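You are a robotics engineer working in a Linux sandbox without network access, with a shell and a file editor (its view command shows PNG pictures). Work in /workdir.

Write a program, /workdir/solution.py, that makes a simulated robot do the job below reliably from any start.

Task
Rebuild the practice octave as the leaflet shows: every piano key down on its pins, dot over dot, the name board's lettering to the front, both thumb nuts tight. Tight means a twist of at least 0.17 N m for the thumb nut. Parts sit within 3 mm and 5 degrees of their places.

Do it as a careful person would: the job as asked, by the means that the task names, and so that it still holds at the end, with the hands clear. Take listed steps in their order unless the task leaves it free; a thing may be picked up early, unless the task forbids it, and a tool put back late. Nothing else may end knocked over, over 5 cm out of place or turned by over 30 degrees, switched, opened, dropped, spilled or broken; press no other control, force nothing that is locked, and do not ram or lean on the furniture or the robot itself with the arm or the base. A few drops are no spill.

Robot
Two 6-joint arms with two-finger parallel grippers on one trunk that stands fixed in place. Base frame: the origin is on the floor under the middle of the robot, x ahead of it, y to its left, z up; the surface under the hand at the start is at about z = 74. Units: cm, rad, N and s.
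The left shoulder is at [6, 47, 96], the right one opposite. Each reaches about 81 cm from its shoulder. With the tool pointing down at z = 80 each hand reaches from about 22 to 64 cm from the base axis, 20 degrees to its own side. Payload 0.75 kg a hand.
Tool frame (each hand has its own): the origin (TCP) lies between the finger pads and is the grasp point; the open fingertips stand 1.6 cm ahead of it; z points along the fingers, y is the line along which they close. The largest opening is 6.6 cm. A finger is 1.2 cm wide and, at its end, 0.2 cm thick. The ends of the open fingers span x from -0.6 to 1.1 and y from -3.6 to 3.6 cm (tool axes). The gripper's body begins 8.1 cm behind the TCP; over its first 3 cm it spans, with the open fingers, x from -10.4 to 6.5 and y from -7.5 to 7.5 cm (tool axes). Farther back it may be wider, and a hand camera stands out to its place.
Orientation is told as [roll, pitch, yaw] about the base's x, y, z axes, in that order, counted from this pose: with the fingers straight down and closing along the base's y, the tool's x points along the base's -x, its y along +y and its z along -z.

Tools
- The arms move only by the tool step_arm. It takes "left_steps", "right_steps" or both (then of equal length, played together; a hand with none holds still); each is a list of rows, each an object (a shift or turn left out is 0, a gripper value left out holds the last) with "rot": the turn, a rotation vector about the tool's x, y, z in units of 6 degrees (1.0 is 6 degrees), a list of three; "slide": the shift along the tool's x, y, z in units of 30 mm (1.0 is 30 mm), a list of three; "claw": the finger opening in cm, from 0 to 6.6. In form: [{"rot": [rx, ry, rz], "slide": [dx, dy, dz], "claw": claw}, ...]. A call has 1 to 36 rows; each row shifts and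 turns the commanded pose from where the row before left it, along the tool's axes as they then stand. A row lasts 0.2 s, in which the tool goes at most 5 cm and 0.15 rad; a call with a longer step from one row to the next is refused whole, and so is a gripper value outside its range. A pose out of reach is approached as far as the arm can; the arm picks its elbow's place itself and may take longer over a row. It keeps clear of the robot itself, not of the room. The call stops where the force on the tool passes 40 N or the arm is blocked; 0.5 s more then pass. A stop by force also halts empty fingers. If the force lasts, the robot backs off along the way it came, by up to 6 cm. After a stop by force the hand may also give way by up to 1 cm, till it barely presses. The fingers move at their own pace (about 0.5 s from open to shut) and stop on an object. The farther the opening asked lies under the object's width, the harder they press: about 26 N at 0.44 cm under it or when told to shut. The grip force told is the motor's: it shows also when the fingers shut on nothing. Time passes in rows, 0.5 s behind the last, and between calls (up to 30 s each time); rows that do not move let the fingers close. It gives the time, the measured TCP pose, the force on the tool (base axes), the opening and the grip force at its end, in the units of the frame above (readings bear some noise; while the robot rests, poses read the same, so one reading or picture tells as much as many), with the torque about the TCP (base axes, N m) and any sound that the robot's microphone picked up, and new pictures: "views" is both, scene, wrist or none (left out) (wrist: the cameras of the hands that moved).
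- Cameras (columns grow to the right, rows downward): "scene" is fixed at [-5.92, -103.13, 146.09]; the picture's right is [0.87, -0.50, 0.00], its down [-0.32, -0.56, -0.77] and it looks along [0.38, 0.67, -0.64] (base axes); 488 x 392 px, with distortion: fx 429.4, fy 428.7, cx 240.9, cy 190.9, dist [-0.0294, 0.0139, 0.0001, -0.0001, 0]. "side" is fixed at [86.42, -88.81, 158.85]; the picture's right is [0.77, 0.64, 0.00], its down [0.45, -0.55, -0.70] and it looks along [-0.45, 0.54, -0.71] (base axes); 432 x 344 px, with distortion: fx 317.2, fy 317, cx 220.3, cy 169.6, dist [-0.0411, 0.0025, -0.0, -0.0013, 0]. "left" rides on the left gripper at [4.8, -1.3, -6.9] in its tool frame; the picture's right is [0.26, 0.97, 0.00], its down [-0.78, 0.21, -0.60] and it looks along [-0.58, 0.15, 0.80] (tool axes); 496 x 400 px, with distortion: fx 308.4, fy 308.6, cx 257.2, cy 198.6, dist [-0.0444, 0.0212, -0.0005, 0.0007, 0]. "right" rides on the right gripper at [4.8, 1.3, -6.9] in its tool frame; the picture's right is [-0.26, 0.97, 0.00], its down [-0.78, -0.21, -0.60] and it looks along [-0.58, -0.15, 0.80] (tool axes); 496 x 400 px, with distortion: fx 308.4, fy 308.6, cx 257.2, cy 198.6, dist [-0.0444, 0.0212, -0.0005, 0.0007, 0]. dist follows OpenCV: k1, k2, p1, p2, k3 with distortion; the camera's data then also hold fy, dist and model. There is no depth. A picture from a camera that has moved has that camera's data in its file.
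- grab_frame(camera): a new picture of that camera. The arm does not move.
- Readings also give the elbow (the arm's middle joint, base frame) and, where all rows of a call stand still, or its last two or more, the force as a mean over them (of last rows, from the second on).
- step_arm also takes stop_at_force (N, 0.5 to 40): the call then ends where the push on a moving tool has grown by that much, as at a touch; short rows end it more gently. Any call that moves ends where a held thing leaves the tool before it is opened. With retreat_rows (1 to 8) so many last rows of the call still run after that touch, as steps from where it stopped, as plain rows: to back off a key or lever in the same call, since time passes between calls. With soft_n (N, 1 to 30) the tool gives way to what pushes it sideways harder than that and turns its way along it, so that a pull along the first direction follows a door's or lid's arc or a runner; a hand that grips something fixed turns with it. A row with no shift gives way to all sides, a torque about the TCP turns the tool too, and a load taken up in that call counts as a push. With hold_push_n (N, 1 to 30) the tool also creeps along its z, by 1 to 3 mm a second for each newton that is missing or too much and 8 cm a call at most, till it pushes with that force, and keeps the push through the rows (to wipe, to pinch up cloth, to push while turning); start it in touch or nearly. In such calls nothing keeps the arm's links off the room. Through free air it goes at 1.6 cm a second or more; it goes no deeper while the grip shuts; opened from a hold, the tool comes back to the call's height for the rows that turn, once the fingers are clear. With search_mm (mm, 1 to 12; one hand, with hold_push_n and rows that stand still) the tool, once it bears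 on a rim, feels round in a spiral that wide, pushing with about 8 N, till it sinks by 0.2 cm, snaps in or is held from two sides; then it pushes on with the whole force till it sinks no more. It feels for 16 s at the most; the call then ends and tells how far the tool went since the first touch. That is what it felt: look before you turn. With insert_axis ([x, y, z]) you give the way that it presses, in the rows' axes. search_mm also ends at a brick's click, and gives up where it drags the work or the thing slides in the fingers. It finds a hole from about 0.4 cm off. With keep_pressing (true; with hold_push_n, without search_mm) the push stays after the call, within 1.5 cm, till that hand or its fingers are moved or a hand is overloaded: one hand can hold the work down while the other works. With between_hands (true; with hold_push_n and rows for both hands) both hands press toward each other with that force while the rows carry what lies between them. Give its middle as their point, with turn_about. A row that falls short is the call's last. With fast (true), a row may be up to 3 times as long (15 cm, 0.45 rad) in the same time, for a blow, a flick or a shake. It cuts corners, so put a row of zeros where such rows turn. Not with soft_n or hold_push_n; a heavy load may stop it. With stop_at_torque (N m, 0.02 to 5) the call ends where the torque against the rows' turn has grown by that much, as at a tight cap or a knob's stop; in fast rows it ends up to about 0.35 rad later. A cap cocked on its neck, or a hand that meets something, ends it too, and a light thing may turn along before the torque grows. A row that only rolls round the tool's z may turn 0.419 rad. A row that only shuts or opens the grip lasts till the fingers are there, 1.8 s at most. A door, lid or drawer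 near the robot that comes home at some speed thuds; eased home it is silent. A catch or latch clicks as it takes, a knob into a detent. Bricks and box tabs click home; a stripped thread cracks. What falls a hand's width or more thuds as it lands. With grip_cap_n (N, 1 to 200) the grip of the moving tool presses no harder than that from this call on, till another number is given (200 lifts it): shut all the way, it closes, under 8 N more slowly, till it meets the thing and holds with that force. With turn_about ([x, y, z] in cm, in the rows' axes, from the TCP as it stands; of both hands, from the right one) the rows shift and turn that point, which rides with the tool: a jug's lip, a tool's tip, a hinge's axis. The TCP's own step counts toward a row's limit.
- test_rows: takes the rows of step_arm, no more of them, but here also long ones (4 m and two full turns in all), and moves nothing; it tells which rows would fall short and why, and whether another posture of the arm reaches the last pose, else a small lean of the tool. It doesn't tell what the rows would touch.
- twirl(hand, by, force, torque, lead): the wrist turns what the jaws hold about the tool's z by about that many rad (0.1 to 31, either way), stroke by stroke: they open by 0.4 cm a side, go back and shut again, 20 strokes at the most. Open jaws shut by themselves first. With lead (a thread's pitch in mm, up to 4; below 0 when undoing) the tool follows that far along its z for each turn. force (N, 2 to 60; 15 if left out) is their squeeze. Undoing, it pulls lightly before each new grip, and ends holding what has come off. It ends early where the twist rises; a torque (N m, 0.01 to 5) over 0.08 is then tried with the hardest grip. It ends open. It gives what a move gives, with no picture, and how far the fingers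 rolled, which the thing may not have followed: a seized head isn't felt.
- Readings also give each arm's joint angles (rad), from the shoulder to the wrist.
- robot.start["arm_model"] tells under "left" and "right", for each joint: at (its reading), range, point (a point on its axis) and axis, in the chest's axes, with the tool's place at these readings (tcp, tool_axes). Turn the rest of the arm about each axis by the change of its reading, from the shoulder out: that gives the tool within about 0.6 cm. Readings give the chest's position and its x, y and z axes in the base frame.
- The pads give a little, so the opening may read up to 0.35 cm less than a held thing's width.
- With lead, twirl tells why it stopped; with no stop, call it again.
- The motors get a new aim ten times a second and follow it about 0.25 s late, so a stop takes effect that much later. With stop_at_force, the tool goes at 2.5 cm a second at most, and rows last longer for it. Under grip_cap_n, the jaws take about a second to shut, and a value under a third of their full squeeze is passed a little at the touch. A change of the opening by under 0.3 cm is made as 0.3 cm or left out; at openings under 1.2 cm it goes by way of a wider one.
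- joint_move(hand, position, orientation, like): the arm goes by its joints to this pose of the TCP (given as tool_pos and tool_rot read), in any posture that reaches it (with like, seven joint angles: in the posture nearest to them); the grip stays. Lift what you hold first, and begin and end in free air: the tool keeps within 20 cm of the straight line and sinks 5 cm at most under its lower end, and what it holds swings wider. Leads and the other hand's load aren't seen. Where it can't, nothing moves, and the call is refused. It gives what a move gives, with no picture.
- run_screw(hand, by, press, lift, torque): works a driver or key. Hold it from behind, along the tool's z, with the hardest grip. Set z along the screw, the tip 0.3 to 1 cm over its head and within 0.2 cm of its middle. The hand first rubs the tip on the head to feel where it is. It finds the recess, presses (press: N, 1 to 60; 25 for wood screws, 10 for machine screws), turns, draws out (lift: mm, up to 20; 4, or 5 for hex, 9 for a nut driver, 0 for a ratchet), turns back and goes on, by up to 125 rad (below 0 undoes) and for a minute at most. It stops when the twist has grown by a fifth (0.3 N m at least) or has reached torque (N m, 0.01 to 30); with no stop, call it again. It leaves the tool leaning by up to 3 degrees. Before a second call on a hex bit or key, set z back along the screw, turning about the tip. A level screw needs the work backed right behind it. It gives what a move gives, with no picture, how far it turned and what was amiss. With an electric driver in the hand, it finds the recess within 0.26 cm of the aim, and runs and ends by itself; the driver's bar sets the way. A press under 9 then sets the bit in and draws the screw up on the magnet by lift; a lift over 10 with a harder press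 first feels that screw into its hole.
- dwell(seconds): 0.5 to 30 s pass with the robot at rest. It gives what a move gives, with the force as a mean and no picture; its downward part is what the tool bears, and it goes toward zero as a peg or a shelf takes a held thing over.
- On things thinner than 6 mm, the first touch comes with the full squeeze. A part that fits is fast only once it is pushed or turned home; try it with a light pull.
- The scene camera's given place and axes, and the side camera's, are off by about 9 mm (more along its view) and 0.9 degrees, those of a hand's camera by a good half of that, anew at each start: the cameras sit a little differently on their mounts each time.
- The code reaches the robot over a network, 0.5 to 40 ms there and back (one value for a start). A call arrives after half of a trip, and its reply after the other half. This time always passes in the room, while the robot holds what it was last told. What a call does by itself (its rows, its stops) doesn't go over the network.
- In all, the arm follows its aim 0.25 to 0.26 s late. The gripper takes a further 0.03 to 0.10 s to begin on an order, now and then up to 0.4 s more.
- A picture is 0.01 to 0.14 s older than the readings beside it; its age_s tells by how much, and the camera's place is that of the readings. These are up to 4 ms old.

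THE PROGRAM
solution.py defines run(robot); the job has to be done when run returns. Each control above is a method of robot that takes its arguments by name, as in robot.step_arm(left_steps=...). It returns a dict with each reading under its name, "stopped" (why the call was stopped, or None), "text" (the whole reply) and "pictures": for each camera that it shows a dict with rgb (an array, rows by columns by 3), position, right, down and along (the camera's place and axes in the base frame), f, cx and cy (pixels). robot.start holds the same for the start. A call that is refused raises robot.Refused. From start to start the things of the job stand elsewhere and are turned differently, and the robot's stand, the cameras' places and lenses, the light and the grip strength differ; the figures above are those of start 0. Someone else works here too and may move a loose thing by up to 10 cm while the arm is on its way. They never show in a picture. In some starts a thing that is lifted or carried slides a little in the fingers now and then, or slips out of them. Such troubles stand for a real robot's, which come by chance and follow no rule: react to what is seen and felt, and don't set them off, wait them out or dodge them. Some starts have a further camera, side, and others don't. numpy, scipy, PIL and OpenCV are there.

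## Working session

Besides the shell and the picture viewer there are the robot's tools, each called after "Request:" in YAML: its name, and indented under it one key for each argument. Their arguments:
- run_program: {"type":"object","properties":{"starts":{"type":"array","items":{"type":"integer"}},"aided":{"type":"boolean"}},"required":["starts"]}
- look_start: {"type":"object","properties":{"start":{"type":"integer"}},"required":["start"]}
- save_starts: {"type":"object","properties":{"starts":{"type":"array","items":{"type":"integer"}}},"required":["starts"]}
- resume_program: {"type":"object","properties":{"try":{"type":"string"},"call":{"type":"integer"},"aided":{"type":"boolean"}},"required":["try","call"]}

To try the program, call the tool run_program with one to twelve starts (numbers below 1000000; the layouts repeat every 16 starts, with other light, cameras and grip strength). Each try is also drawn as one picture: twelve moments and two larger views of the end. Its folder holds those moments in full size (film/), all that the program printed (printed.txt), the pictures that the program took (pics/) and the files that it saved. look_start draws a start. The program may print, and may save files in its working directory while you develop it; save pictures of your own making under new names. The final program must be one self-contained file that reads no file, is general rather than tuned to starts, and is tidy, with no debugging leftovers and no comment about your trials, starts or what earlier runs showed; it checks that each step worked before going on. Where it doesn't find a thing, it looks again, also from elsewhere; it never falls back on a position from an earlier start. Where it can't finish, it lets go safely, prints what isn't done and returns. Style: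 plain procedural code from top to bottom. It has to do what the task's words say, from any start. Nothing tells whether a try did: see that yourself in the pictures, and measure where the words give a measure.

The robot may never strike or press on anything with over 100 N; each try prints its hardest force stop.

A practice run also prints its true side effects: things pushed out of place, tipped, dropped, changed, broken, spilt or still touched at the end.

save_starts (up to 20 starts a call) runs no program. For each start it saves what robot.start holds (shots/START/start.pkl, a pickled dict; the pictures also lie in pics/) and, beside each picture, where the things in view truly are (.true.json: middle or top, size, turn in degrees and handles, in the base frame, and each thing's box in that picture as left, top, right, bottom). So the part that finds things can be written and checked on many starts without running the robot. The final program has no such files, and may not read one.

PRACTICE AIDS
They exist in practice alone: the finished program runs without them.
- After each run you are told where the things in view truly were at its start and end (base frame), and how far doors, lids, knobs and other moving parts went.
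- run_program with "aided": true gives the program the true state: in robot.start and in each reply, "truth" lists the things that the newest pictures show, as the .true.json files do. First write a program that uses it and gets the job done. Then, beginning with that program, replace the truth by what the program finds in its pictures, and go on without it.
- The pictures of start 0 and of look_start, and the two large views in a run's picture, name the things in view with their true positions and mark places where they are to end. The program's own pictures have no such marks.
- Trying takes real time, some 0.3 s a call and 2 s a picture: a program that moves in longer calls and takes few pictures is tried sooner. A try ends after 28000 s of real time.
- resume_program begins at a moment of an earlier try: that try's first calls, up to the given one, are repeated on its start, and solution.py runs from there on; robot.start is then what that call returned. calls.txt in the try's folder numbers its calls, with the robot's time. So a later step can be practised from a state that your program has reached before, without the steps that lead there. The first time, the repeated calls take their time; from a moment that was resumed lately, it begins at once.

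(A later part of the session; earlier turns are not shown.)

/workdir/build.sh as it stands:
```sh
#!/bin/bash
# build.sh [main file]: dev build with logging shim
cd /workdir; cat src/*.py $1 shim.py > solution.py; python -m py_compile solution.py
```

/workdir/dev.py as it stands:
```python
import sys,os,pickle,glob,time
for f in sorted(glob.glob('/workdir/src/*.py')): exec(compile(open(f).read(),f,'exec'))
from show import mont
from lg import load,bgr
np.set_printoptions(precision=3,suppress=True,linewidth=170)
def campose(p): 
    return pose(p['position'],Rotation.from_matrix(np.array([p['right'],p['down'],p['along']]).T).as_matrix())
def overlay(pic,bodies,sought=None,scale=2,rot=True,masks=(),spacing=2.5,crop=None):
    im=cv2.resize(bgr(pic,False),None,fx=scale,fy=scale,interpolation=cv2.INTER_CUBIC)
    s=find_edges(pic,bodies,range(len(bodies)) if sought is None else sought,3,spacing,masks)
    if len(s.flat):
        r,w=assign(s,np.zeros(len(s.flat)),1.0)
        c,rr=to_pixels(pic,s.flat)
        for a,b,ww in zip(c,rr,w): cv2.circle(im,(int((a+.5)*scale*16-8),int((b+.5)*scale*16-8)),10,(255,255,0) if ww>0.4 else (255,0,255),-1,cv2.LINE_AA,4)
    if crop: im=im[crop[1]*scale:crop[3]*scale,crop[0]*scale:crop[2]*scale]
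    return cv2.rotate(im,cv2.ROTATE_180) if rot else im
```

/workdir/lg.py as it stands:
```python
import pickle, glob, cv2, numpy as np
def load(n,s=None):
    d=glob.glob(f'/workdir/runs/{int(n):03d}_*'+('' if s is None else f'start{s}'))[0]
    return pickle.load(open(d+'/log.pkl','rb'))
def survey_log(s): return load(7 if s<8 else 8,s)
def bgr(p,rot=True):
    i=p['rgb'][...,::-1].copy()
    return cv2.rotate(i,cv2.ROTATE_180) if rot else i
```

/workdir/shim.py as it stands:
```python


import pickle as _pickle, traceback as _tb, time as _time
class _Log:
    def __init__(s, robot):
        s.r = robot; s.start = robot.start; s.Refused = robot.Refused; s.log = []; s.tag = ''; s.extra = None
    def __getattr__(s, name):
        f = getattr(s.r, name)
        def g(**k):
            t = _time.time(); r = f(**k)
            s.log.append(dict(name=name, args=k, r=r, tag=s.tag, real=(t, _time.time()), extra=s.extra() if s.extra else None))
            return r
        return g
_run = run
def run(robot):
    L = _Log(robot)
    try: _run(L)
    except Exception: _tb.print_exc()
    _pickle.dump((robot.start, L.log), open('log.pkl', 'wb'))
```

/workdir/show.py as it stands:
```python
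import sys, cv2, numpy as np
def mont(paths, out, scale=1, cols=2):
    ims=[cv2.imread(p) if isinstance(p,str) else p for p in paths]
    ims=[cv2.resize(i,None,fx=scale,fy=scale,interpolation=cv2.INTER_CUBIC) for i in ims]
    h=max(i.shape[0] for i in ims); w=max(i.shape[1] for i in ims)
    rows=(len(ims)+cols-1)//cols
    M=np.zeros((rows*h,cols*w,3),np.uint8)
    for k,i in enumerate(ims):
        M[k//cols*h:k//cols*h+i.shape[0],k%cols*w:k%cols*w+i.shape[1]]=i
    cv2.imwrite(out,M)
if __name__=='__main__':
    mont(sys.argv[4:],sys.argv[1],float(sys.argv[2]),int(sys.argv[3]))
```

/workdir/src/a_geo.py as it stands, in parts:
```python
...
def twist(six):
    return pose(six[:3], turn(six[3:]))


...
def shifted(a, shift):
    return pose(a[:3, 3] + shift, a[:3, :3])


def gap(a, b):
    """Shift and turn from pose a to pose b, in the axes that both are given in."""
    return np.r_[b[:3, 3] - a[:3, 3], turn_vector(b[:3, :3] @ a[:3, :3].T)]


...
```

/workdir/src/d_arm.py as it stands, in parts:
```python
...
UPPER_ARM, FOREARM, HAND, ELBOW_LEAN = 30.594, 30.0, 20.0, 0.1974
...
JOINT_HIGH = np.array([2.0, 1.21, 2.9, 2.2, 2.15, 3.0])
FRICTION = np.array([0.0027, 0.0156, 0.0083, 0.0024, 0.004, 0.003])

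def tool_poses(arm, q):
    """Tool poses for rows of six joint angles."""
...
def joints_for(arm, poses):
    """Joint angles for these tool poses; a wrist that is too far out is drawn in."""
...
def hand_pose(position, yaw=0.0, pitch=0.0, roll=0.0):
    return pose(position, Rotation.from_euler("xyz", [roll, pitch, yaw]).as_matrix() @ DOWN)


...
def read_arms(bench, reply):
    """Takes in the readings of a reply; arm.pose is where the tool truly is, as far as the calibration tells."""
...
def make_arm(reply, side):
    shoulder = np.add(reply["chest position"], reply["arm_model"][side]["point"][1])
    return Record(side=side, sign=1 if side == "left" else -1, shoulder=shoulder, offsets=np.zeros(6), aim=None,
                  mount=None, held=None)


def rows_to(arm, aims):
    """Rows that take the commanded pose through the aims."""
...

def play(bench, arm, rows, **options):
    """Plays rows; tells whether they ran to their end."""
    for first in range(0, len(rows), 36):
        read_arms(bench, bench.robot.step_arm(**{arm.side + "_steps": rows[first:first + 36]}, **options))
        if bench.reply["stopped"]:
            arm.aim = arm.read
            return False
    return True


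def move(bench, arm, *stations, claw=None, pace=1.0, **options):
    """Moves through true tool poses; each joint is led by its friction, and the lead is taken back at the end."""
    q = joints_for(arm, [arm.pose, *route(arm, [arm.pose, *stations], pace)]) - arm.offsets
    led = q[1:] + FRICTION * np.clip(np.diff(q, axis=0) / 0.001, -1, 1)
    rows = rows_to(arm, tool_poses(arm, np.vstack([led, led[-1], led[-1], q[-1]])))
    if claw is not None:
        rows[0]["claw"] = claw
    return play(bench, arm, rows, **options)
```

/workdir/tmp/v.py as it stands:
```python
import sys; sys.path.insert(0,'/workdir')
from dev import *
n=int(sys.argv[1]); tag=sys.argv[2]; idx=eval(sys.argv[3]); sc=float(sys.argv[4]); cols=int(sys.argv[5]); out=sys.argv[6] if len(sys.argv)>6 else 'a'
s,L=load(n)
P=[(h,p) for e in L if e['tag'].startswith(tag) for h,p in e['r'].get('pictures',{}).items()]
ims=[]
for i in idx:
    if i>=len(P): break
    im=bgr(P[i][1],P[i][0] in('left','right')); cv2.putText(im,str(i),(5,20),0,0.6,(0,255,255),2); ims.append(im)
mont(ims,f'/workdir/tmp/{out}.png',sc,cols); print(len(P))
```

View /workdir/tmp/a.png

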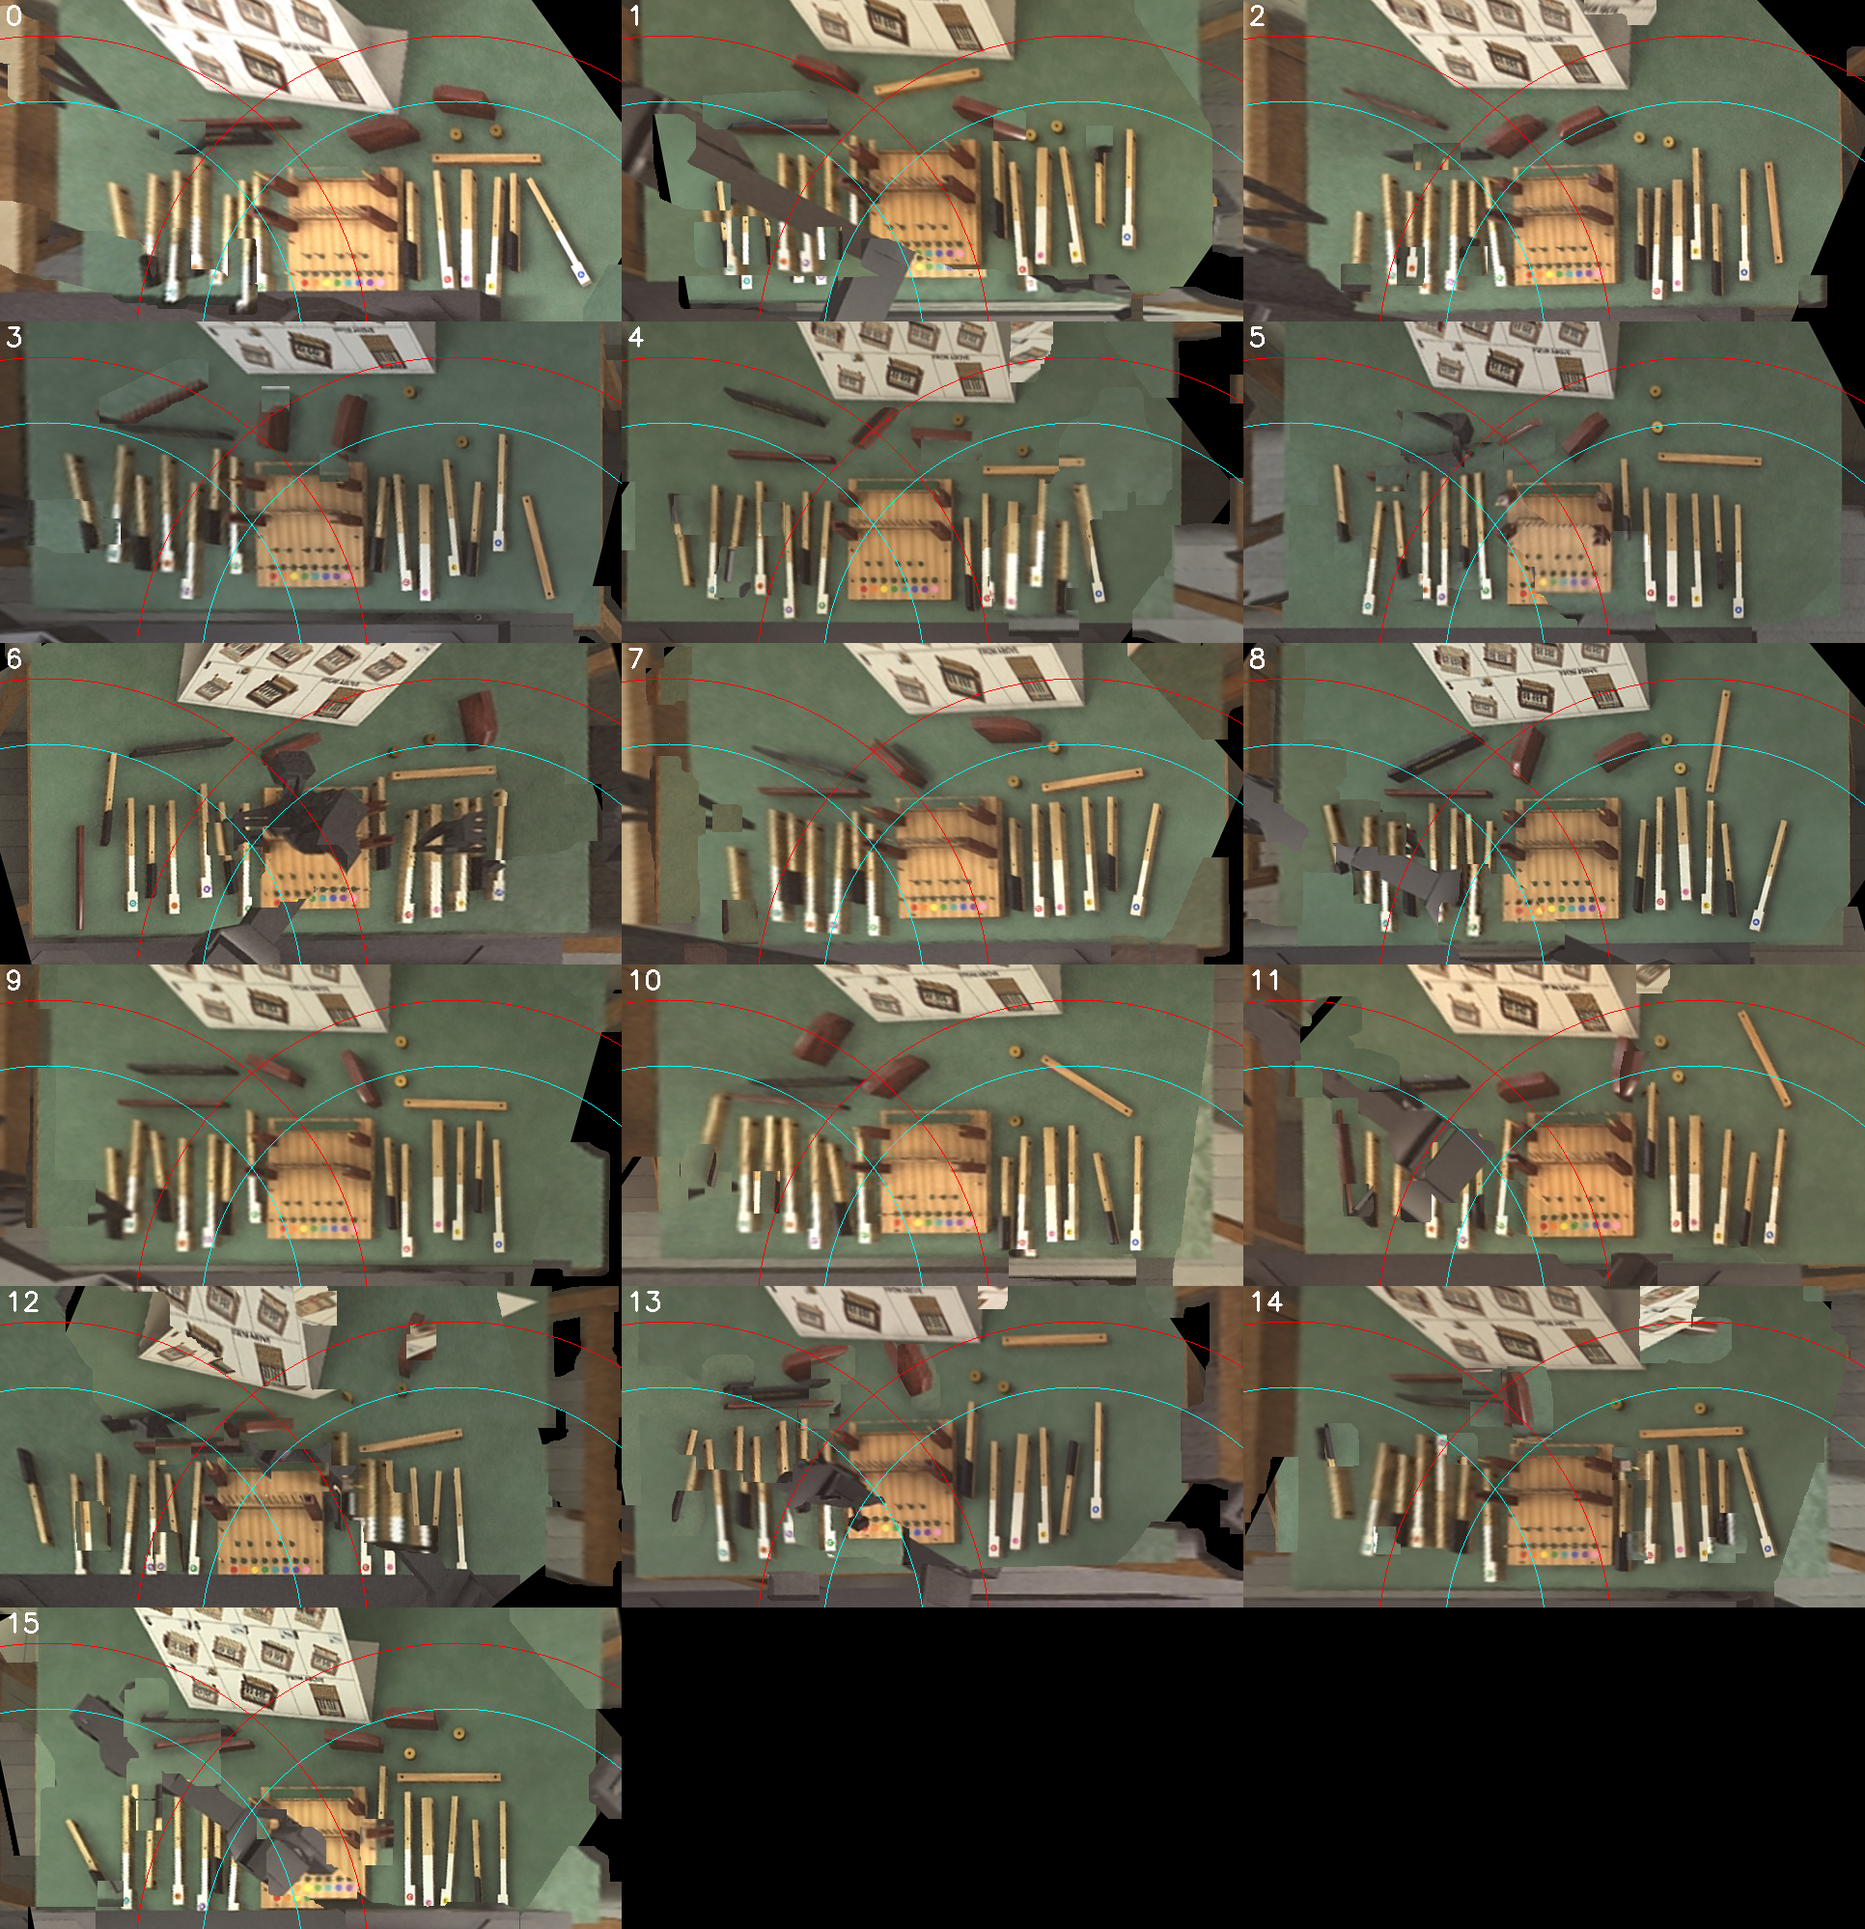

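```bash
cd /workdir; cat > fit_sag.py <<'E'
from dev import *
rows=[]
for st in range(16):
    s,L=survey_log(st)
    arms={h:make_arm(s,h) for h in ('right','left')}
    prev={}
    for e in L:
        r=e['r']
        if e['name']!='step_arm': 
            continue
        h='right' if 'right_steps' in e['args'] else 'left'; a=arms[h]
        ro,pi,ya=r[h+'_tool_rot']; T=hand_pose(r[h+'_tool_pos'],ya,pi,ro); q=joints_for(a,T)[0]; qa=joints_for(a,e['extra'][h])[0]
        if h in prev and len(e['args'][h+'_steps'])<36:
            rows.append((st,h=='left',e['tag'],q,qa,prev[h],gap(e['extra'][h],T),r['stopped']))
        prev[h]=q
    if st<3: print(s['chest position'],s['arm_model']['right']['point'][1])
Q=np.array([r[3] for r in rows]);QA=np.array([r[4] for r in rows]);QP=np.array([r[5] for r in rows]);G=np.array([r[6] for r in rows]);tag=np.array([r[2] for r in rows]);ST=np.array([r[0] for r in rows]);LF=np.array([r[1] for r in rows])
print(set(r[7] for r in rows))
for t in ('view','small','park'):
    k=tag==t; print(t,k.sum(),'cart mean',G[k].mean(0),'sd',G[k].std(0)); print('   joint',((Q-QA)[k].mean(0)*1000).round(1),((Q-QA)[k].std(0)*1000).round(1))
D=QA-QP; E=Q-QA
for j in range(6):
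    print('joint',j)
    for lo,hi in ((-9,-.1),(-.1,-.02),(-.02,-.005),(-.005,-.001),(-.001,.001),(.001,.005),(.005,.02),(.02,.1),(.1,9)):
        k=(D[:,j]>lo)&(D[:,j]<=hi)
        if k.sum(): print('   ',lo,hi,k.sum(),(E[k,j].mean()*1000).round(1),(E[k,j].std()*1000).round(1))
pickle.dump((Q,QA,QP,G,tag,ST,LF),open('tmp/sag.pkl','wb'))
E
python fit_sag.py
```

```text
Traceback (most recent call last):
  File "/workdir/fit_sag.py", line 4, in <module>
    s,L=survey_log(st)
        ^^^^^^^^^^
NameError: name 'survey_log' is not defined
```

```bash
cd /workdir; sed -i 's/from lg import load,bgr/from lg import load,bgr,survey_log/' dev.py; python fit_sag.py
```

```text
[-0.01, 0.01, 96.01] [6.0, -47.0, 0.0]
[0.02, -0.01, 95.99] [6.0, -47.0, 0.0]
[-0.0, -0.01, 95.98] [6.0, -47.0, 0.0]
{None}
view 256 cart mean [-0.093  0.009 -1.158  0.004  0.019 -0.   ] sd [0.095 0.171 0.442 0.02  0.005 0.002]
   joint [-0.  21.3  6.1  0.5  0.1  0.2] [2.1 6.7 6.4 2.1 4.2 3. ]
small 224 cart mean [-0.209 -0.009 -1.068  0.002  0.018 -0.   ] sd [0.078 0.222 0.293 0.019 0.005 0.003]
   joint [-0.5 20.6  5.1  0.5 -0.2 -0.4] [1.5 6.7 3.9 1.7 3.1 2.9]
park 32 cart mean [-0.173  0.018 -0.462  0.     0.018 -0.001] sd [0.07  0.104 0.123 0.003 0.002 0.002]
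   joint [ 0.4 10.1  6.9  0.5  1.2  1. ] [4.5 2.9 3.9 2.3 4.3 4.9]
joint 0
    -9 -0.1 112 0.3 2.4
    -0.02 -0.005 46 -0.2 1.5
    -0.005 -0.001 20 -0.4 1.4
    -0.001 0.001 25 -0.1 0.9
    0.001 0.005 82 -0.6 1.4
    0.005 0.02 51 -0.8 1.6
    0.02 0.1 1 -0.8 0.0
    0.1 9 175 -0.2 2.6
joint 1
    -9 -0.1 144 20.7 9.4
    -0.1 -0.02 155 24.0 3.4
    -0.02 -0.005 64 13.8 4.8
    -0.005 -0.001 4 3.5 0.7
    -0.001 0.001 1 1.4 0.0
    0.1 9 144 19.3 4.6
joint 2
    -9 -0.1 144 5.7 7.4
    -0.1 -0.02 40 5.9 3.3
    -0.02 -0.005 63 4.2 3.4
    -0.005 -0.001 24 4.4 3.8
    -0.001 0.001 4 3.0 2.5
    0.001 0.005 15 7.5 4.4
    0.005 0.02 49 5.7 3.3
    0.02 0.1 29 4.7 4.7
    0.1 9 144 6.6 4.7
joint 3
    -9 -0.1 64 1.1 2.4
    -0.1 -0.02 32 -0.8 2.3
    -0.02 -0.005 54 0.5 1.8
    -0.005 -0.001 48 0.7 1.8
    -0.001 0.001 34 -0.3 1.6
    0.001 0.005 74 0.4 1.8
    0.005 0.02 60 0.1 1.7
    0.02 0.1 99 1.1 1.6
    0.1 9 47 0.3 1.8
joint 4
    -9 -0.1 80 -1.4 3.3
    -0.1 -0.02 29 -0.8 3.5
    -0.02 -0.005 76 -0.8 3.1
    -0.005 -0.001 38 -0.4 3.0
    -0.001 0.001 18 -0.8 3.2
    0.001 0.005 32 1.2 2.9
    0.005 0.02 90 0.5 3.4
    0.02 0.1 51 1.1 4.6
    0.1 9 98 1.0 4.4
joint 5
    -9 -0.1 160 0.3 3.1
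    -0.1 -0.02 6 1.4 4.1
    -0.02 -0.005 50 -0.5 3.3
    -0.005 -0.001 21 0.6 2.1
    -0.001 0.001 25 -0.3 2.1
    0.001 0.005 34 0.3 3.0
    0.005 0.02 56 -1.1 2.8
    0.1 9 160 -0.0 3.3
```

```bash
cd /workdir; cat > fit_sag2.py <<'E'
from dev import *
rows=[]
for st in range(16):
    s,L=survey_log(st)
    arms={h:make_arm(s,h) for h in ('right','left')}
    aim={}; prev={}
    for e in L:
        r=e['r']
        if e['name']=='joint_move':
            h=e['args']['hand']; aim[h]=hand_pose(e['args']['position'])
        if e['name']=='step_arm':
            h='right' if 'right_steps' in e['args'] else 'left'; a=arms[h]; A=[aim[h]]
            for row in e['args'][h+'_steps']: A.append(A[-1]@twist(np.r_[np.array(row['slide'])*3,np.array(row['rot'])*np.radians(6)]))
            aim[h]=A[-1]; qa=joints_for(a,np.array(A))
        ro,pi,ya=r[h+'_tool_rot']; T=hand_pose(r[h+'_tool_pos'],ya,pi,ro); q=joints_for(arms[h],T)[0]
        if e['name']=='step_arm': rows.append(dict(st=st,h=h,tag=e['tag'],q=q,qa=qa,q0=prev[h],T=T,t=r['time_s']))
        prev[h]=q
pickle.dump(rows,open('tmp/sag2.pkl','wb'))
from scipy.optimize import least_squares
def feats(q):
    up=q[1]+ELBOW_LEAN; fo=q[1]+q[2]; hz=np.sin(fo)*np.cos(q[4])+np.cos(fo)*np.sin(q[4])*np.cos(q[3])
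    return np.array([np.sin(up),np.sin(fo),hz,1])
F=np.array([feats(r['q']) for r in rows]); ST=np.array([r['st'] for r in rows]); LF=np.array([r['h']=='left' for r in rows]); tag=np.array([r['tag'] for r in rows])
def sim(p,j):
    out=[]
    for r,f in zip(rows,F):
        sag=f@p[:4]; band=p[4]+p[5]*abs(sag); x=r['q0'][j]
        for c in r['qa'][:,j]: x=min(max(x,c+sag-band),c+sag+band)
        out.append(r['q'][j]-x)
    return np.array(out)
for j in range(6):
    s=least_squares(sim,[0,0,0,[0,.02,.005,0,0,0][j],FRICTION[j],0],args=(j,),x_scale=.01,loss='soft_l1',f_scale=.003)
    e=s.fun*1000; print(j,(s.x*1000).round(1),'rms',e.std().round(2),[e[tag==t].std().round(2) for t in('view','small')],'perarm sd',np.std([e[(ST==k)&(LF==l)].mean() for k in range(16) for l in (0,1)]).round(2))
    if j==1:
        for r,ee in list(zip(rows,e))[:36]: print(r['h'],r['tag'],len(r['qa']),r['q'][1].round(3),((r['qa'][-5:,1]-r['q'][1])*1000).round(0),((r['q0'][1]-r['q'][1])*1000).round(0),ee.round(1))
E
python fit_sag2.py
```

```text
0 [  -0.5    4.2    2.2   -3.8    2.2 3083.6] rms 2.1 [np.float64(2.09), np.float64(1.51)] perarm sd 0.67
1 [ 18.    5.6   0.5   7.3   8.7 489. ] rms 3.08 [np.float64(3.77), np.float64(1.8)] perarm sd 0.87
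right view 10 -0.029 [-64.  -1.  -1.  -1. -17.] -247.0 2.1
right view 10 0.466 [-91.   1.   1.   1. -14.] -495.0 -4.9
right view 11 0.419 [-19.  -5.  -5.  -5. -21.] 48.0 1.8
right view 11 -0.238 [ 66. -28. -28. -28. -12.] 656.0 1.7
right view 11 0.163 [-80.  -3.  -3.  -3. -18.] -401.0 1.6
right view 10 0.498 [-72.  -4.  -4.  -4. -20.] -336.0 0.1
right view 18 0.104 [ -6. -32. -32. -32. -16.] 394.0 -3.1
right view 17 0.454 [-30.   0.   0.   0. -15.] -350.0 -3.7
right view 37 0.354 [-30. -32. -35. -37. -40.] 100.0 -1.9
right view 5 0.352 [-38. -40. -40. -40. -24.] 2.0 -1.6
right view 14 0.179 [-24. -37. -37. -37. -22.] 173.0 0.7
right small 8 0.427 [-72.  -3.  -3.  -3. -19.] -248.0 0.1
right small 5 0.427 [-19. -26. -26. -26. -11.] -0.0 0.1
right small 5 0.427 [-11. -36. -36. -36. -21.] -0.0 0.5
right small 5 0.428 [-21. -39. -39. -39. -23.] -0.0 0.2
right small 5 0.426 [-22. -36. -36. -36. -20.] 1.0 -1.2
right small 5 0.417 [-11. -43. -43. -43. -28.] 9.0 0.8
right small 5 0.418 [-28. -22. -22. -22.  -7.] -0.0 0.4
right park 13 -0.287 [ 17. -31. -31. -31. -15.] 705.0 5.7
left view 8 -0.167 [-31.   2.   2.   2. -13.] -108.0 -0.2
left view 10 0.449 [-114.   -2.   -2.   -2.  -18.] -616.0 -1.0
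left view 11 0.708 [-74.   2.   2.   2. -14.] -260.0 -7.1
left view 10 0.265 [ 23. -38. -38. -38. -23.] 443.0 -1.4
left view 10 0.778 [-126.   -5.   -5.   -5.  -21.] -512.0 -0.6
left view 13 0.662 [-42. -51. -51. -51. -35.] 116.0 2.7
left view 10 0.843 [-40.  -2.  -2.  -2. -18.] -181.0 -3.5
left view 13 0.734 [-54. -51. -51. -51. -39.] 108.0 4.3
left small 18 0.438 [-31. -45. -45. -45. -29.] 296.0 2.0
left small 5 0.438 [-29. -42. -42. -42. -27.] 0.0 -0.3
left small 5 0.437 [-26. -40. -40. -40. -24.] 1.0 -0.9
left small 5 0.436 [-23. -46. -46. -46. -30.] 0.0 2.6
left small 5 0.436 [-30. -39. -39. -39. -23.] 1.0 -0.5
left small 5 0.436 [-23. -43. -43. -43. -27.] 0.0 -0.2
left small 5 0.435 [-27. -38. -38. -38. -22.] 1.0 -0.6
left park 13 -0.287 [ 18. -31. -31. -31. -16.] 722.0 6.1
right view 10 -0.029 [-64.  -2.  -2.  -2. -18.] -248.0 2.9
2 [    0.2     9.2     2.9    -2.7    16.2 -1421.7] rms 5.07 [np.float64(5.88), np.float64(3.86)] perarm sd 1.4
3 [   1.2    1.4   -0.9   -1.5    2.8 -603. ] rms 1.91 [np.float64(2.01), np.float64(1.7)] perarm sd 0.63
4 [   0.5    6.9    1.5   -7.     2.4 1628.5] rms 3.53 [np.float64(3.76), np.float64(3.05)] perarm sd 1.11
5 [   -0.      5.2    -1.     -5.      4.5 -5161.3] rms 3.14 [np.float64(3.02), np.float64(2.95)] perarm sd 1.1
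```

```bash
cd /workdir; cat > fit_sag3.py <<'E'
from dev import *
from scipy.optimize import least_squares
rows=[r for r in pickle.load(open('tmp/sag2.pkl','rb')) if len(r['qa'])<37]
arm=Record(shoulder=np.zeros(3))
def feats(q):
    up=q[1]+ELBOW_LEAN; fo=q[1]+q[2]; hz=np.sin(fo)*np.cos(q[4])+np.cos(fo)*np.sin(q[4])*np.cos(q[3])
    return np.array([np.sin(up),np.sin(fo),hz,1])
F=np.array([feats(r['q']) for r in rows]); tag=np.array([r['tag'] for r in rows]); Q=np.array([r['q'] for r in rows]); Q0=np.array([r['q0'] for r in rows])
QA=np.array([r['qa'][np.maximum(np.arange(len(r['qa'])-8,len(r['qa'])),0)] for r in rows]); N=np.array([len(r['qa']) for r in rows])
X0=np.where((N>8)[:,None],QA[:,0]-(QA[:,1]-QA[:,0])*2,Q0)
def model(p):
    sag=np.zeros((len(F),6)); sag[:,1]=F[:,0]*p[0]+F[:,1]*p[1]+F[:,2]*p[2]; sag[:,2]=F[:,1]*p[3]+F[:,2]*p[4]; 
    band=np.tile(p[5:11],(len(F),1)); band[:,1]+=p[11]*sag[:,1]; band[:,1]+=p[12]*(N>5); band[:,2]+=p[13]*(N>5);band[:,0]+=p[14]*(N>5);band[:,4]+=p[15]*(N>5)
    x=X0.copy()
    for k in range(8): x=np.clip(x,QA[:,k]+sag-band,QA[:,k]+sag+band)
    return x
TQ=tool_poses(arm,Q); head=Rotation.from_euler('z',Q[:,0]).as_matrix()
def res(p):
    T=tool_poses(arm,model(p)); d=TQ[:,:3,3]-T[:,:3,3]; w=Rotation.from_matrix(TQ[:,:3,:3]@T[:,:3,:3].transpose(0,2,1)).as_rotvec()
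    return np.c_[np.einsum('ni,nij->nj',d,head),np.einsum('ni,nij->nj',w,head)]
s=least_squares(lambda p:(res(p)/[.05,.05,.1,.003,.003,.003]).ravel(),np.r_[.018,.012,0,.005,0,FRICTION,0,0,0,0,0],x_scale=.01,loss='soft_l1')
print((s.x*1000).round(1)); e=res(s.x)
for t in ('view','small','park'): print(t,e[tag==t].mean(0)*[10,10,10,1e3,1e3,1e3],e[tag==t].std(0)*[10,10,10,1e3,1e3,1e3])
E
python fit_sag3.py
```

```text
[ 16.3  14.9   4.4   6.3   6.5   2.9   4.6   7.    2.4   2.4   3.  627.6   0.6   1.3  -0.2   0.4]
view [-0.133  0.159 -0.065  0.503 -0.034 -0.241] [0.888 0.885 1.21  2.08  2.406 2.184]
small [ 0.137 -0.142  0.036  0.445 -0.583 -0.332] [0.839 0.654 0.945 1.598 2.547 2.561]
park [-0.267  0.113 -0.137  0.038  0.492 -0.596] [0.689 1.048 1.215 2.349 2.262 2.499]
```

```bash
cd /workdir
python - <<'E'
import re
p='/workdir/src/d_arm.py'; s=open(p).read()
s=s.replace("FRICTION = np.array([0.0027, 0.0156, 0.0083, 0.0024, 0.004, 0.003])","FRICTION = np.array([0.0029, 0.005, 0.0075, 0.0024, 0.0026, 0.003])")
s=s.replace('''def move(bench, arm, *stations''','''def sag(q):
    """How far the arm's own weight draws each joint past its aim."""
    fore = q[:, 1] + q[:, 2]
    hand = np.sin(fore) * np.cos(q[:, 4]) + np.cos(fore) * np.sin(q[:, 4]) * np.cos(q[:, 3])
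    levers = np.c_[np.sin(q[:, 1] + ELBOW_LEAN), np.sin(fore), hand]
    return levers @ np.array([[0, 0.0163, 0, 0, 0, 0], [0, 0.0149, 0.0063, 0, 0, 0], [0, 0.0044, 0.0065, 0, 0, 0]])


def move(bench, arm, *stations''')
s=s.replace('''    led = q[1:] + FRICTION * np.clip(np.diff(q, axis=0) / 0.001, -1, 1)
    rows = rows_to(arm, tool_poses(arm, np.vstack([led, led[-1], led[-1], q[-1]])))''','''    droop = sag(q[1:])
    friction = FRICTION + 0.63 * np.abs(droop) * (np.arange(6) == 1)
    led = q[1:] - droop + friction * np.clip(np.diff(q, axis=0) / 0.001, -1, 1)
    rows = rows_to(arm, tool_poses(arm, np.vstack([led, led[-1], led[-1], q[-1] - droop[-1]])))''')
s=s.replace('''def play(bench, arm, rows, **options):
    """Plays rows; tells whether they ran to their end."""
    for first in range(0, len(rows), 36):
        read_arms(bench, bench.robot.step_arm(**{arm.side + "_steps": rows[first:first + 36]}, **options))''','''def play(bench, arm, rows, look=False, **options):
    """Plays rows; tells whether they ran to their end."""
    for first in range(0, len(rows), 36):
        if look and first + 36 >= len(rows):
            options["views"] = "wrist"
        read_arms(bench, bench.robot.step_arm(**{arm.side + "_steps": rows[first:first + 36]}, **options))''')
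open(p,'w').write(s)
E
cat > main.py <<'E'


def run(robot):
    bench = Record(robot=robot, arms=[make_arm(robot.start, s) for s in ("right", "left")])
    read_arms(bench, robot.start)
    right, left = bench.arms
    for a in bench.arms: a.aim = hand_pose(a.read[:3, 3])
    robot.extra = lambda: {a.side: a.aim.copy() for a in bench.arms}
    def say(t, a):
        r = bench.reply; print(t, np.round(r[a.side + '_tool_pos'], 2), np.round(r[a.side + '_tool_rot'], 3), 'aim', a.aim[:3, 3].round(2), r[a.side + '_contact_force'], r['stopped'], r['time_s'])
    move(bench, left, hand_pose((30, 45, 100))); say('park', left)
    a = right
    for p in ((12, -8), (8, -20)):
        move(bench, a, hand_pose((*p, 95), 0.5), claw=0.0); say('over', a)
        robot.tag = 'shelf'
        move(bench, a, hand_pose((*p, 88), 0.5), look=True); say('88', a)
        print(robot.test_rows(right_steps=[{'slide': [0, 0, 0.33]}] * 6)['text'][:600])
        move(bench, a, hand_pose((*p, 86), 0.5)); say('86', a)
        for i in range(4):
            ok = play(bench, a, rows_to(a, [shifted(a.aim, -Z * 0.3 * k) for k in range(1, 4)])); say('down', a)
        print(bench.reply['text'][:900])
        robot.grab_frame(camera='scene'); robot.grab_frame(camera='side'); robot.grab_frame(camera='right')
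        move(bench, a, hand_pose((*p, 95), 0.5)); say('up', a)
    p = (28, -80)
    move(bench, a, hand_pose((25, -50, 95), -0.5), hand_pose((*p, 80), -0.8)); say('table', a)
    move(bench, a, hand_pose((*p, 77), -0.8)); say('77', a)
    ok = play(bench, a, rows_to(a, [shifted(a.aim, -Z * 0.3 * k) for k in range(1, 20)]), stop_at_force=8); say('stop', a)
    print(bench.reply['text'][:900])
    play(bench, a, [{}] * 3); say('rest', a)
    play(bench, a, [{'slide': [0, 0, -1]}] * 2); say('6 up', a)
    move(bench, a, hand_pose((*p, 77), -0.8)); say('77', a)
    play(bench, a, [{}] * 10, hold_push_n=10); say('push', a)
    print(bench.reply['text'][:900])
    play(bench, a, [{}] * 3); say('rest', a)
    play(bench, a, [{'slide': [0, 0, -1]}] * 2); say('6 up', a)
E
./build.sh main.py
```

```text
(no output)
```

Request:
run_program:
  starts: [3]

```text
start 3: the program ran to its end; ended at 44 s after 34 calls; force stops 0; side effects: none; picture: runs/009_start3/film.png
truly, at the start (base frame, cm): red dot piano key middle [37.3, -35.9, 74.9], turned -86.0 degrees; orange dot piano key middle [41.6, 16.7, 74.9], turned -90.0 degrees; yellow dot piano key middle [40.7, -46.3, 74.9], turned -85.0 degrees; green dot piano key middle [41.1, 1.2, 74.9], turned -91.0 degrees; teal dot piano key middle [43.6, 27.3, 74.9], turned -96.0 degrees; blue dot piano key middle [46.2, -57.6, 74.9], turned -92.0 degrees; purple dot piano key middle [35.4, 11.7, 74.9], turned -94.0 degrees; pink dot piano key middle [35.1, -40.7, 74.9], turned -90.0 degrees; black piano key middle [39.3, 22.3, 75.5], turned -88.0 degrees; black piano key middle [45.2, 5.9, 75.5], turned -94.0 degrees; black piano key middle [39.0, -30.6, 75.5], turned -95.0 degrees; black piano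 key middle [38.0, -51.8, 75.5], turned -95.0 degrees; black piano key middle [44.1, 36.0, 75.5], turned -79.0 degrees; cheek block middle [61.6, -8.2, 76.2], turned 85.0 degrees; cheek block middle [61.5, -24.8, 76.2], turned 78.0 degrees; front strip middle [68.3, 20.4, 75.1], turned -64.0 degrees
truly, at the end (base frame, cm): red dot piano key middle [37.3, -35.9, 74.9], turned -86.0 degrees; orange dot piano key middle [41.6, 16.7, 74.9], turned -90.0 degrees; yellow dot piano key middle [40.7, -46.3, 74.9], turned -85.0 degrees; green dot piano key middle [41.1, 1.2, 74.9], turned -91.0 degrees; teal dot piano key middle [43.6, 27.3, 74.9], turned -96.0 degrees; blue dot piano key middle [46.2, -57.6, 74.9], turned -92.0 degrees; purple dot piano key middle [35.4, 11.7, 74.9], turned -94.0 degrees; pink dot piano key middle [35.1, -40.7, 74.9], turned -90.0 degrees; black piano key middle [39.3, 22.3, 75.5], turned -88.0 degrees; black piano key middle [45.2, 5.9, 75.5], turned -94.0 degrees; black piano key middle [39.0, -30.6, 75.5], turned -95.0 degrees; black piano key middle [38.0, -51.8, 75.5], turned -95.0 degrees; black piano key middle [44.1, 36.0, 75.5], turned -79.0 degrees; cheek block middle [61.6, -8.2, 76.2], turned 85.0 degrees; cheek block middle [61.5, -24.8, 76.2], turned 78.0 degrees; front strip middle [68.3, 20.4, 75.1], turned -64.0 degrees
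orce on the tool changed by as much as was asked; the commanded pose now lies on the row's line, as far along as the tool got 36.2
time_s: 36.2
left_tool_pos: [30.02, 45.0, 100.53]
left_tool_rot: [-0.007, -0.01, 0.0]
left_contact_force: [3.0, -0.4, 1.9]
left_moment: [0.06, 0.22, 0.0]
left_grip_width: 6.6
left_grasp_force: 0.1
left_joint angles: [0.079, -0.38, 0.0, 2.136, 0.005, 1.374, 0.075]
left_elbow: [0.39, 47.4, 126.11]
right_tool_pos: [28.5, -80.1, 75.62]
right_tool_rot: [0.005, -0.014, -0.797]
right_contact_force: [2.2, -2.9, 5.7]
right_moment: [0.23, 0.19, -0.03]
right_grip_width: 0.0
right_grasp_force: 20.9
right_joint angles: [-0.977, 0.541, 0.0, 1.906, 0.014, 0.682, -0.192]
right_elbow: [17.5, -64.1, 118.6]
right joints allow a turn about the tool's z of: [3.142, -2.793]
chest position: [-0.01, 0.05, 96.0]
chest axes: [[1.0, 0.0, 0.0001], [0.0, 1.0, -0.0003], [-0.0001, 0.0003, 1.0]]
stopped in row 17 (right hand): the force on the tool changed by as much as was asked; the commanded pose now lies on the row
rest [ 28.5  -80.1   75.63] [ 0.005 -0.014 -0.797] aim [ 28.5  -80.1   75.62] [1.3, -2.4, 5.2] None 37.3
6 up [ 28.05 -79.46  80.65] [ 0.011  0.01  -0.796] aim [ 28.5  -80.1   75.62] [-0.7, 0.7, -5.4] None 38.2
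77 [ 27.93 -80.02  83.32] [ 0.    -0.005 -0.803] aim [ 28.31 -80.46  77.9 ] [-0.8, 3.2, -3.2] None 39.7
push [ 28.44 -80.82  80.52] [-0.005 -0.039 -0.805] aim [ 28.31 -80.46  77.9 ] [1.1, -1.8, 4.0] None 42.2
time_s: 42.2
left_tool_pos: [30.0, 45.0, 100.49]
left_tool_rot: [-0.007, -0.01, 0.0]
left_contact_force: [2.3, 0.6, 1.4]
left_mean force: [1.98, -0.33, 1.34]
left_moment: [0.03, 0.14, 0.03]
left_grip_width: 6.6
left_grasp_force: 0.1
left_joint angles: [0.079, -0.38, 0.0, 2.138, 0.007, 1.374, 0.075]
left_elbow: [0.39, 47.4, 126.11]
right_tool_pos: [28.44, -80.82, 80.52]
right_tool_rot: [-0.005, -0.039, -0.805]
right_contact_force: [1.1, -1.8, 4.0]
right_mean force: [-0.02, 0.55, 2.27]
right_moment: [0.14, 0.13, 0.06]
right_grip_width: 0.0
right_grasp_force: 20.9
right_joint angles: [-0.986, 0.426, 0.0, 1.892, 0.002, 0.785, -0.185]
right_elbow: [15.8, -61.78, 120.89]
right joints allow a turn about the tool's z of: [3.142, -2.793]
chest position: [0.0, 0.02, 96.0]
chest axes: [[1.0, 0.0, 0.0], [0.0, 1.0, 0.0], [0.0, 0.0, 1.0]]
rest [ 28.41 -80.77  80.43] [-0.005 -0.039 -0.805] aim [ 28.31 -80.46  77.9 ] [0.0, -0.8, 4.1] None 43.3
6 up [ 27.87 -79.92  84.71] [ 0.004  0.005 -0.805] aim [ 28.31 -80.46  77.9 ] [-0.2, 1.1, -5.4] None 44.2
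```

```bash
cd /workdir; grep -v "^left_\|^chest\|^right_joint\|^right_elbow\|^right_gr" runs/009_start3/printed.txt | cut -c1-330 | head -70; python tmp/v.py 9 shelf "range(8)" 1 4
```

```text
park [ 30.05  44.99 100.53] [-0.006 -0.007 -0.002] aim [ 30.11  44.99 100.47] [5.0, -1.5, 2.1] None 2.1
over [12.01 -8.23 95.9 ] [ 0.007 -0.01   0.503] aim [12.03 -7.82 95.96] [0.3, -3.0, -3.5] None 4.6
88 [12.03 -8.13 88.98] [ 0.005 -0.01   0.503] aim [12.05 -7.66 88.94] [0.3, -0.1, -0.3] None 6.4
right hand would fall short: row 5, 6 (row 5: the arm would meet the robot's body; short by 0.5 cm and 0.0 rad; no clear posture reaches the last pose from here)
86 [12.11 -8.15 86.85] [ 0.002 -0.007  0.5  ] aim [12.06 -7.62 86.93] [-0.6, -5.3, -1.8] None 7.7
down [12.23 -7.66 86.87] [ 0.021 -0.022  0.501] aim [12.06 -7.62 86.03] [0.4, 2.6, 3.8] None 8.8
down [12.22 -7.62 85.99] [ 0.023 -0.025  0.499] aim [12.06 -7.62 85.13] [0.7, 0.8, 4.0] None 9.9
down [12.19 -7.62 85.37] [ 0.021 -0.024  0.501] aim [12.06 -7.62 84.23] [0.6, 0.5, 3.6] None 11.0
down [12.16 -7.65 85.24] [ 0.019 -0.022  0.501] aim [12.06 -7.62 83.33] [-0.1, -1.7, 3.5] None 12.1
time_s: 12.1
right_tool_pos: [12.16, -7.65, 85.24]
right_tool_rot: [0.019, -0.022, 0.501]
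right_contact_force: [-0.1, -1.7, 3.5]
right_moment: [-0.15, 0.06, -0.05]
right hand out of reach, approached as far as the arm can: row 3 (row 3: the arm would meet the robot's body; short by 0.3 cm and 0.0 rad)
right joints allow a turn about the tool's z of: [2.094, -3.84]
up [12.06 -8.02 96.96] [ 0.007 -0.007  0.503] aim [12.03 -7.82 95.96] [0.5, 3.9, 0.8] None 14.1
over [  8.09 -19.97  96.95] [ 0.007 -0.011  0.503] aim [  8.01 -19.81  95.53] [0.7, 0.4, -0.8] None 16.0
88 [  8.08 -20.23  89.9 ] [ 0.002 -0.007  0.504] aim [  8.02 -19.71  88.49] [0.2, -3.8, -1.4] None 17.7
right hand would fall short: row 6 (row 6: the arm would meet the robot's body; short by 1.0 cm and 0.0 rad; no clear posture reaches the last pose from here)
86 [  8.06 -19.94  87.85] [ 0.005 -0.012  0.503] aim [  8.02 -19.68  86.48] [-0.2, 0.0, -1.8] None 19.3
down [  8.1  -19.55  87.65] [ 0.021 -0.021  0.503] aim [  8.02 -19.68  85.58] [-0.5, 1.0, 4.4] None 20.4
down [  8.12 -19.52  86.7 ] [ 0.019 -0.021  0.503] aim [  8.02 -19.68  84.68] [1.8, 1.6, 4.6] None 21.5
down [  8.11 -19.54  85.76] [ 0.021 -0.021  0.503] aim [  8.02 -19.68  83.78] [0.4, 0.7, 3.8] None 22.6
down [  8.11 -19.55  85.41] [ 0.021 -0.021  0.503] aim [  8.02 -19.68  82.88] [0.0, 0.6, 4.7] None 23.7
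time_s: 23.7
right_tool_pos: [8.11, -19.55, 85.41]
right_tool_rot: [0.021, -0.021, 0.503]
right_contact_force: [0.0, 0.6, 4.7]
right_moment: [-0.2, 0.07, -0.03]
right hand out of reach, approached as far as the arm can: row 3 (row 3: the arm would meet the robot's body; short by 0.3 cm and 0.0 rad)
right joints allow a turn about the tool's z of: [1.92, -4.014]
up [  7.98 -19.86  97.32] [ 0.006 -0.01   0.501] aim [  8.01 -19.81  95.53] [0.7, 1.7, -2.1] None 25.7
table [ 28.15 -79.96  82.07] [ 0.012  0.003 -0.794] aim [ 28.28 -80.42  80.91] [0.3, -0.1, -0.8] None 30.8
77 [ 28.14 -79.69  79.07] [ 0.011  0.005 -0.796] aim [ 28.31 -80.46  77.9 ] [-4.0, 5.1, -0.8] None 32.3
stop [ 28.5  -80.1   75.62] [ 0.005 -0.014 -0.797] aim [ 28.5  -80.1   75.62] [2.2, -2.9, 5.7] stopped in row 17 (right hand): the force on the tool changed by as much as was asked; the commanded pose now lies on the row's line, as far along as the tool got 36.2
time_s: 36.2
right_tool_pos: [28.5, -80.1, 75.62]
right_tool_rot: [0.005, -0.014, -0.797]
right_contact_force: [2.2, -2.9, 5.7]
right_moment: [0.23, 0.19, -0.03]
right joints allow a turn about the tool's z of: [3.142, -2.793]
stopped in row 17 (right hand): the force on the tool changed by as much as was asked; the commanded pose now lies on the row
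rest [ 28.5  -80.1   75.63] [ 0.005 -0.014 -0.797] aim [ 28.5  -80.1   75.62] [1.3, -2.4, 5.2] None 37.3
6 up [ 28.05 -79.46  80.65] [ 0.011  0.01  -0.796] aim [ 28.5  -80.1   75.62] [-0.7, 0.7, -5.4] None 38.2
77 [ 27.93 -80.02  83.32] [ 0.    -0.005 -0.803] aim [ 28.31 -80.46  77.9 ] [-0.8, 3.2, -3.2] None 39.7
push [ 28.44 -80.82  80.52] [-0.005 -0.039 -0.805] aim [ 28.31 -80.46  77.9 ] [1.1, -1.8, 4.0] None 42.2
time_s: 42.2
right_tool_pos: [28.44, -80.82, 80.52]
right_tool_rot: [-0.005, -0.039, -0.805]
right_contact_force: [1.1, -1.8, 4.0]
right_mean force: [-0.02, 0.55, 2.27]
right_moment: [0.14, 0.13, 0.06]
right joints allow a turn about the tool's z of: [3.142, -2.793]
rest [ 28.41 -80.77  80.43] [-0.005 -0.039 -0.805] aim [ 28.31 -80.46  77.9 ] [0.0, -0.8, 4.1] None 43.3
6 up [ 27.87 -79.92  84.71] [ 0.004  0.005 -0.805] aim [ 28.31 -80.46  77.9 ] [-0.2, 1.1, -5.4] None 44.2
8
```

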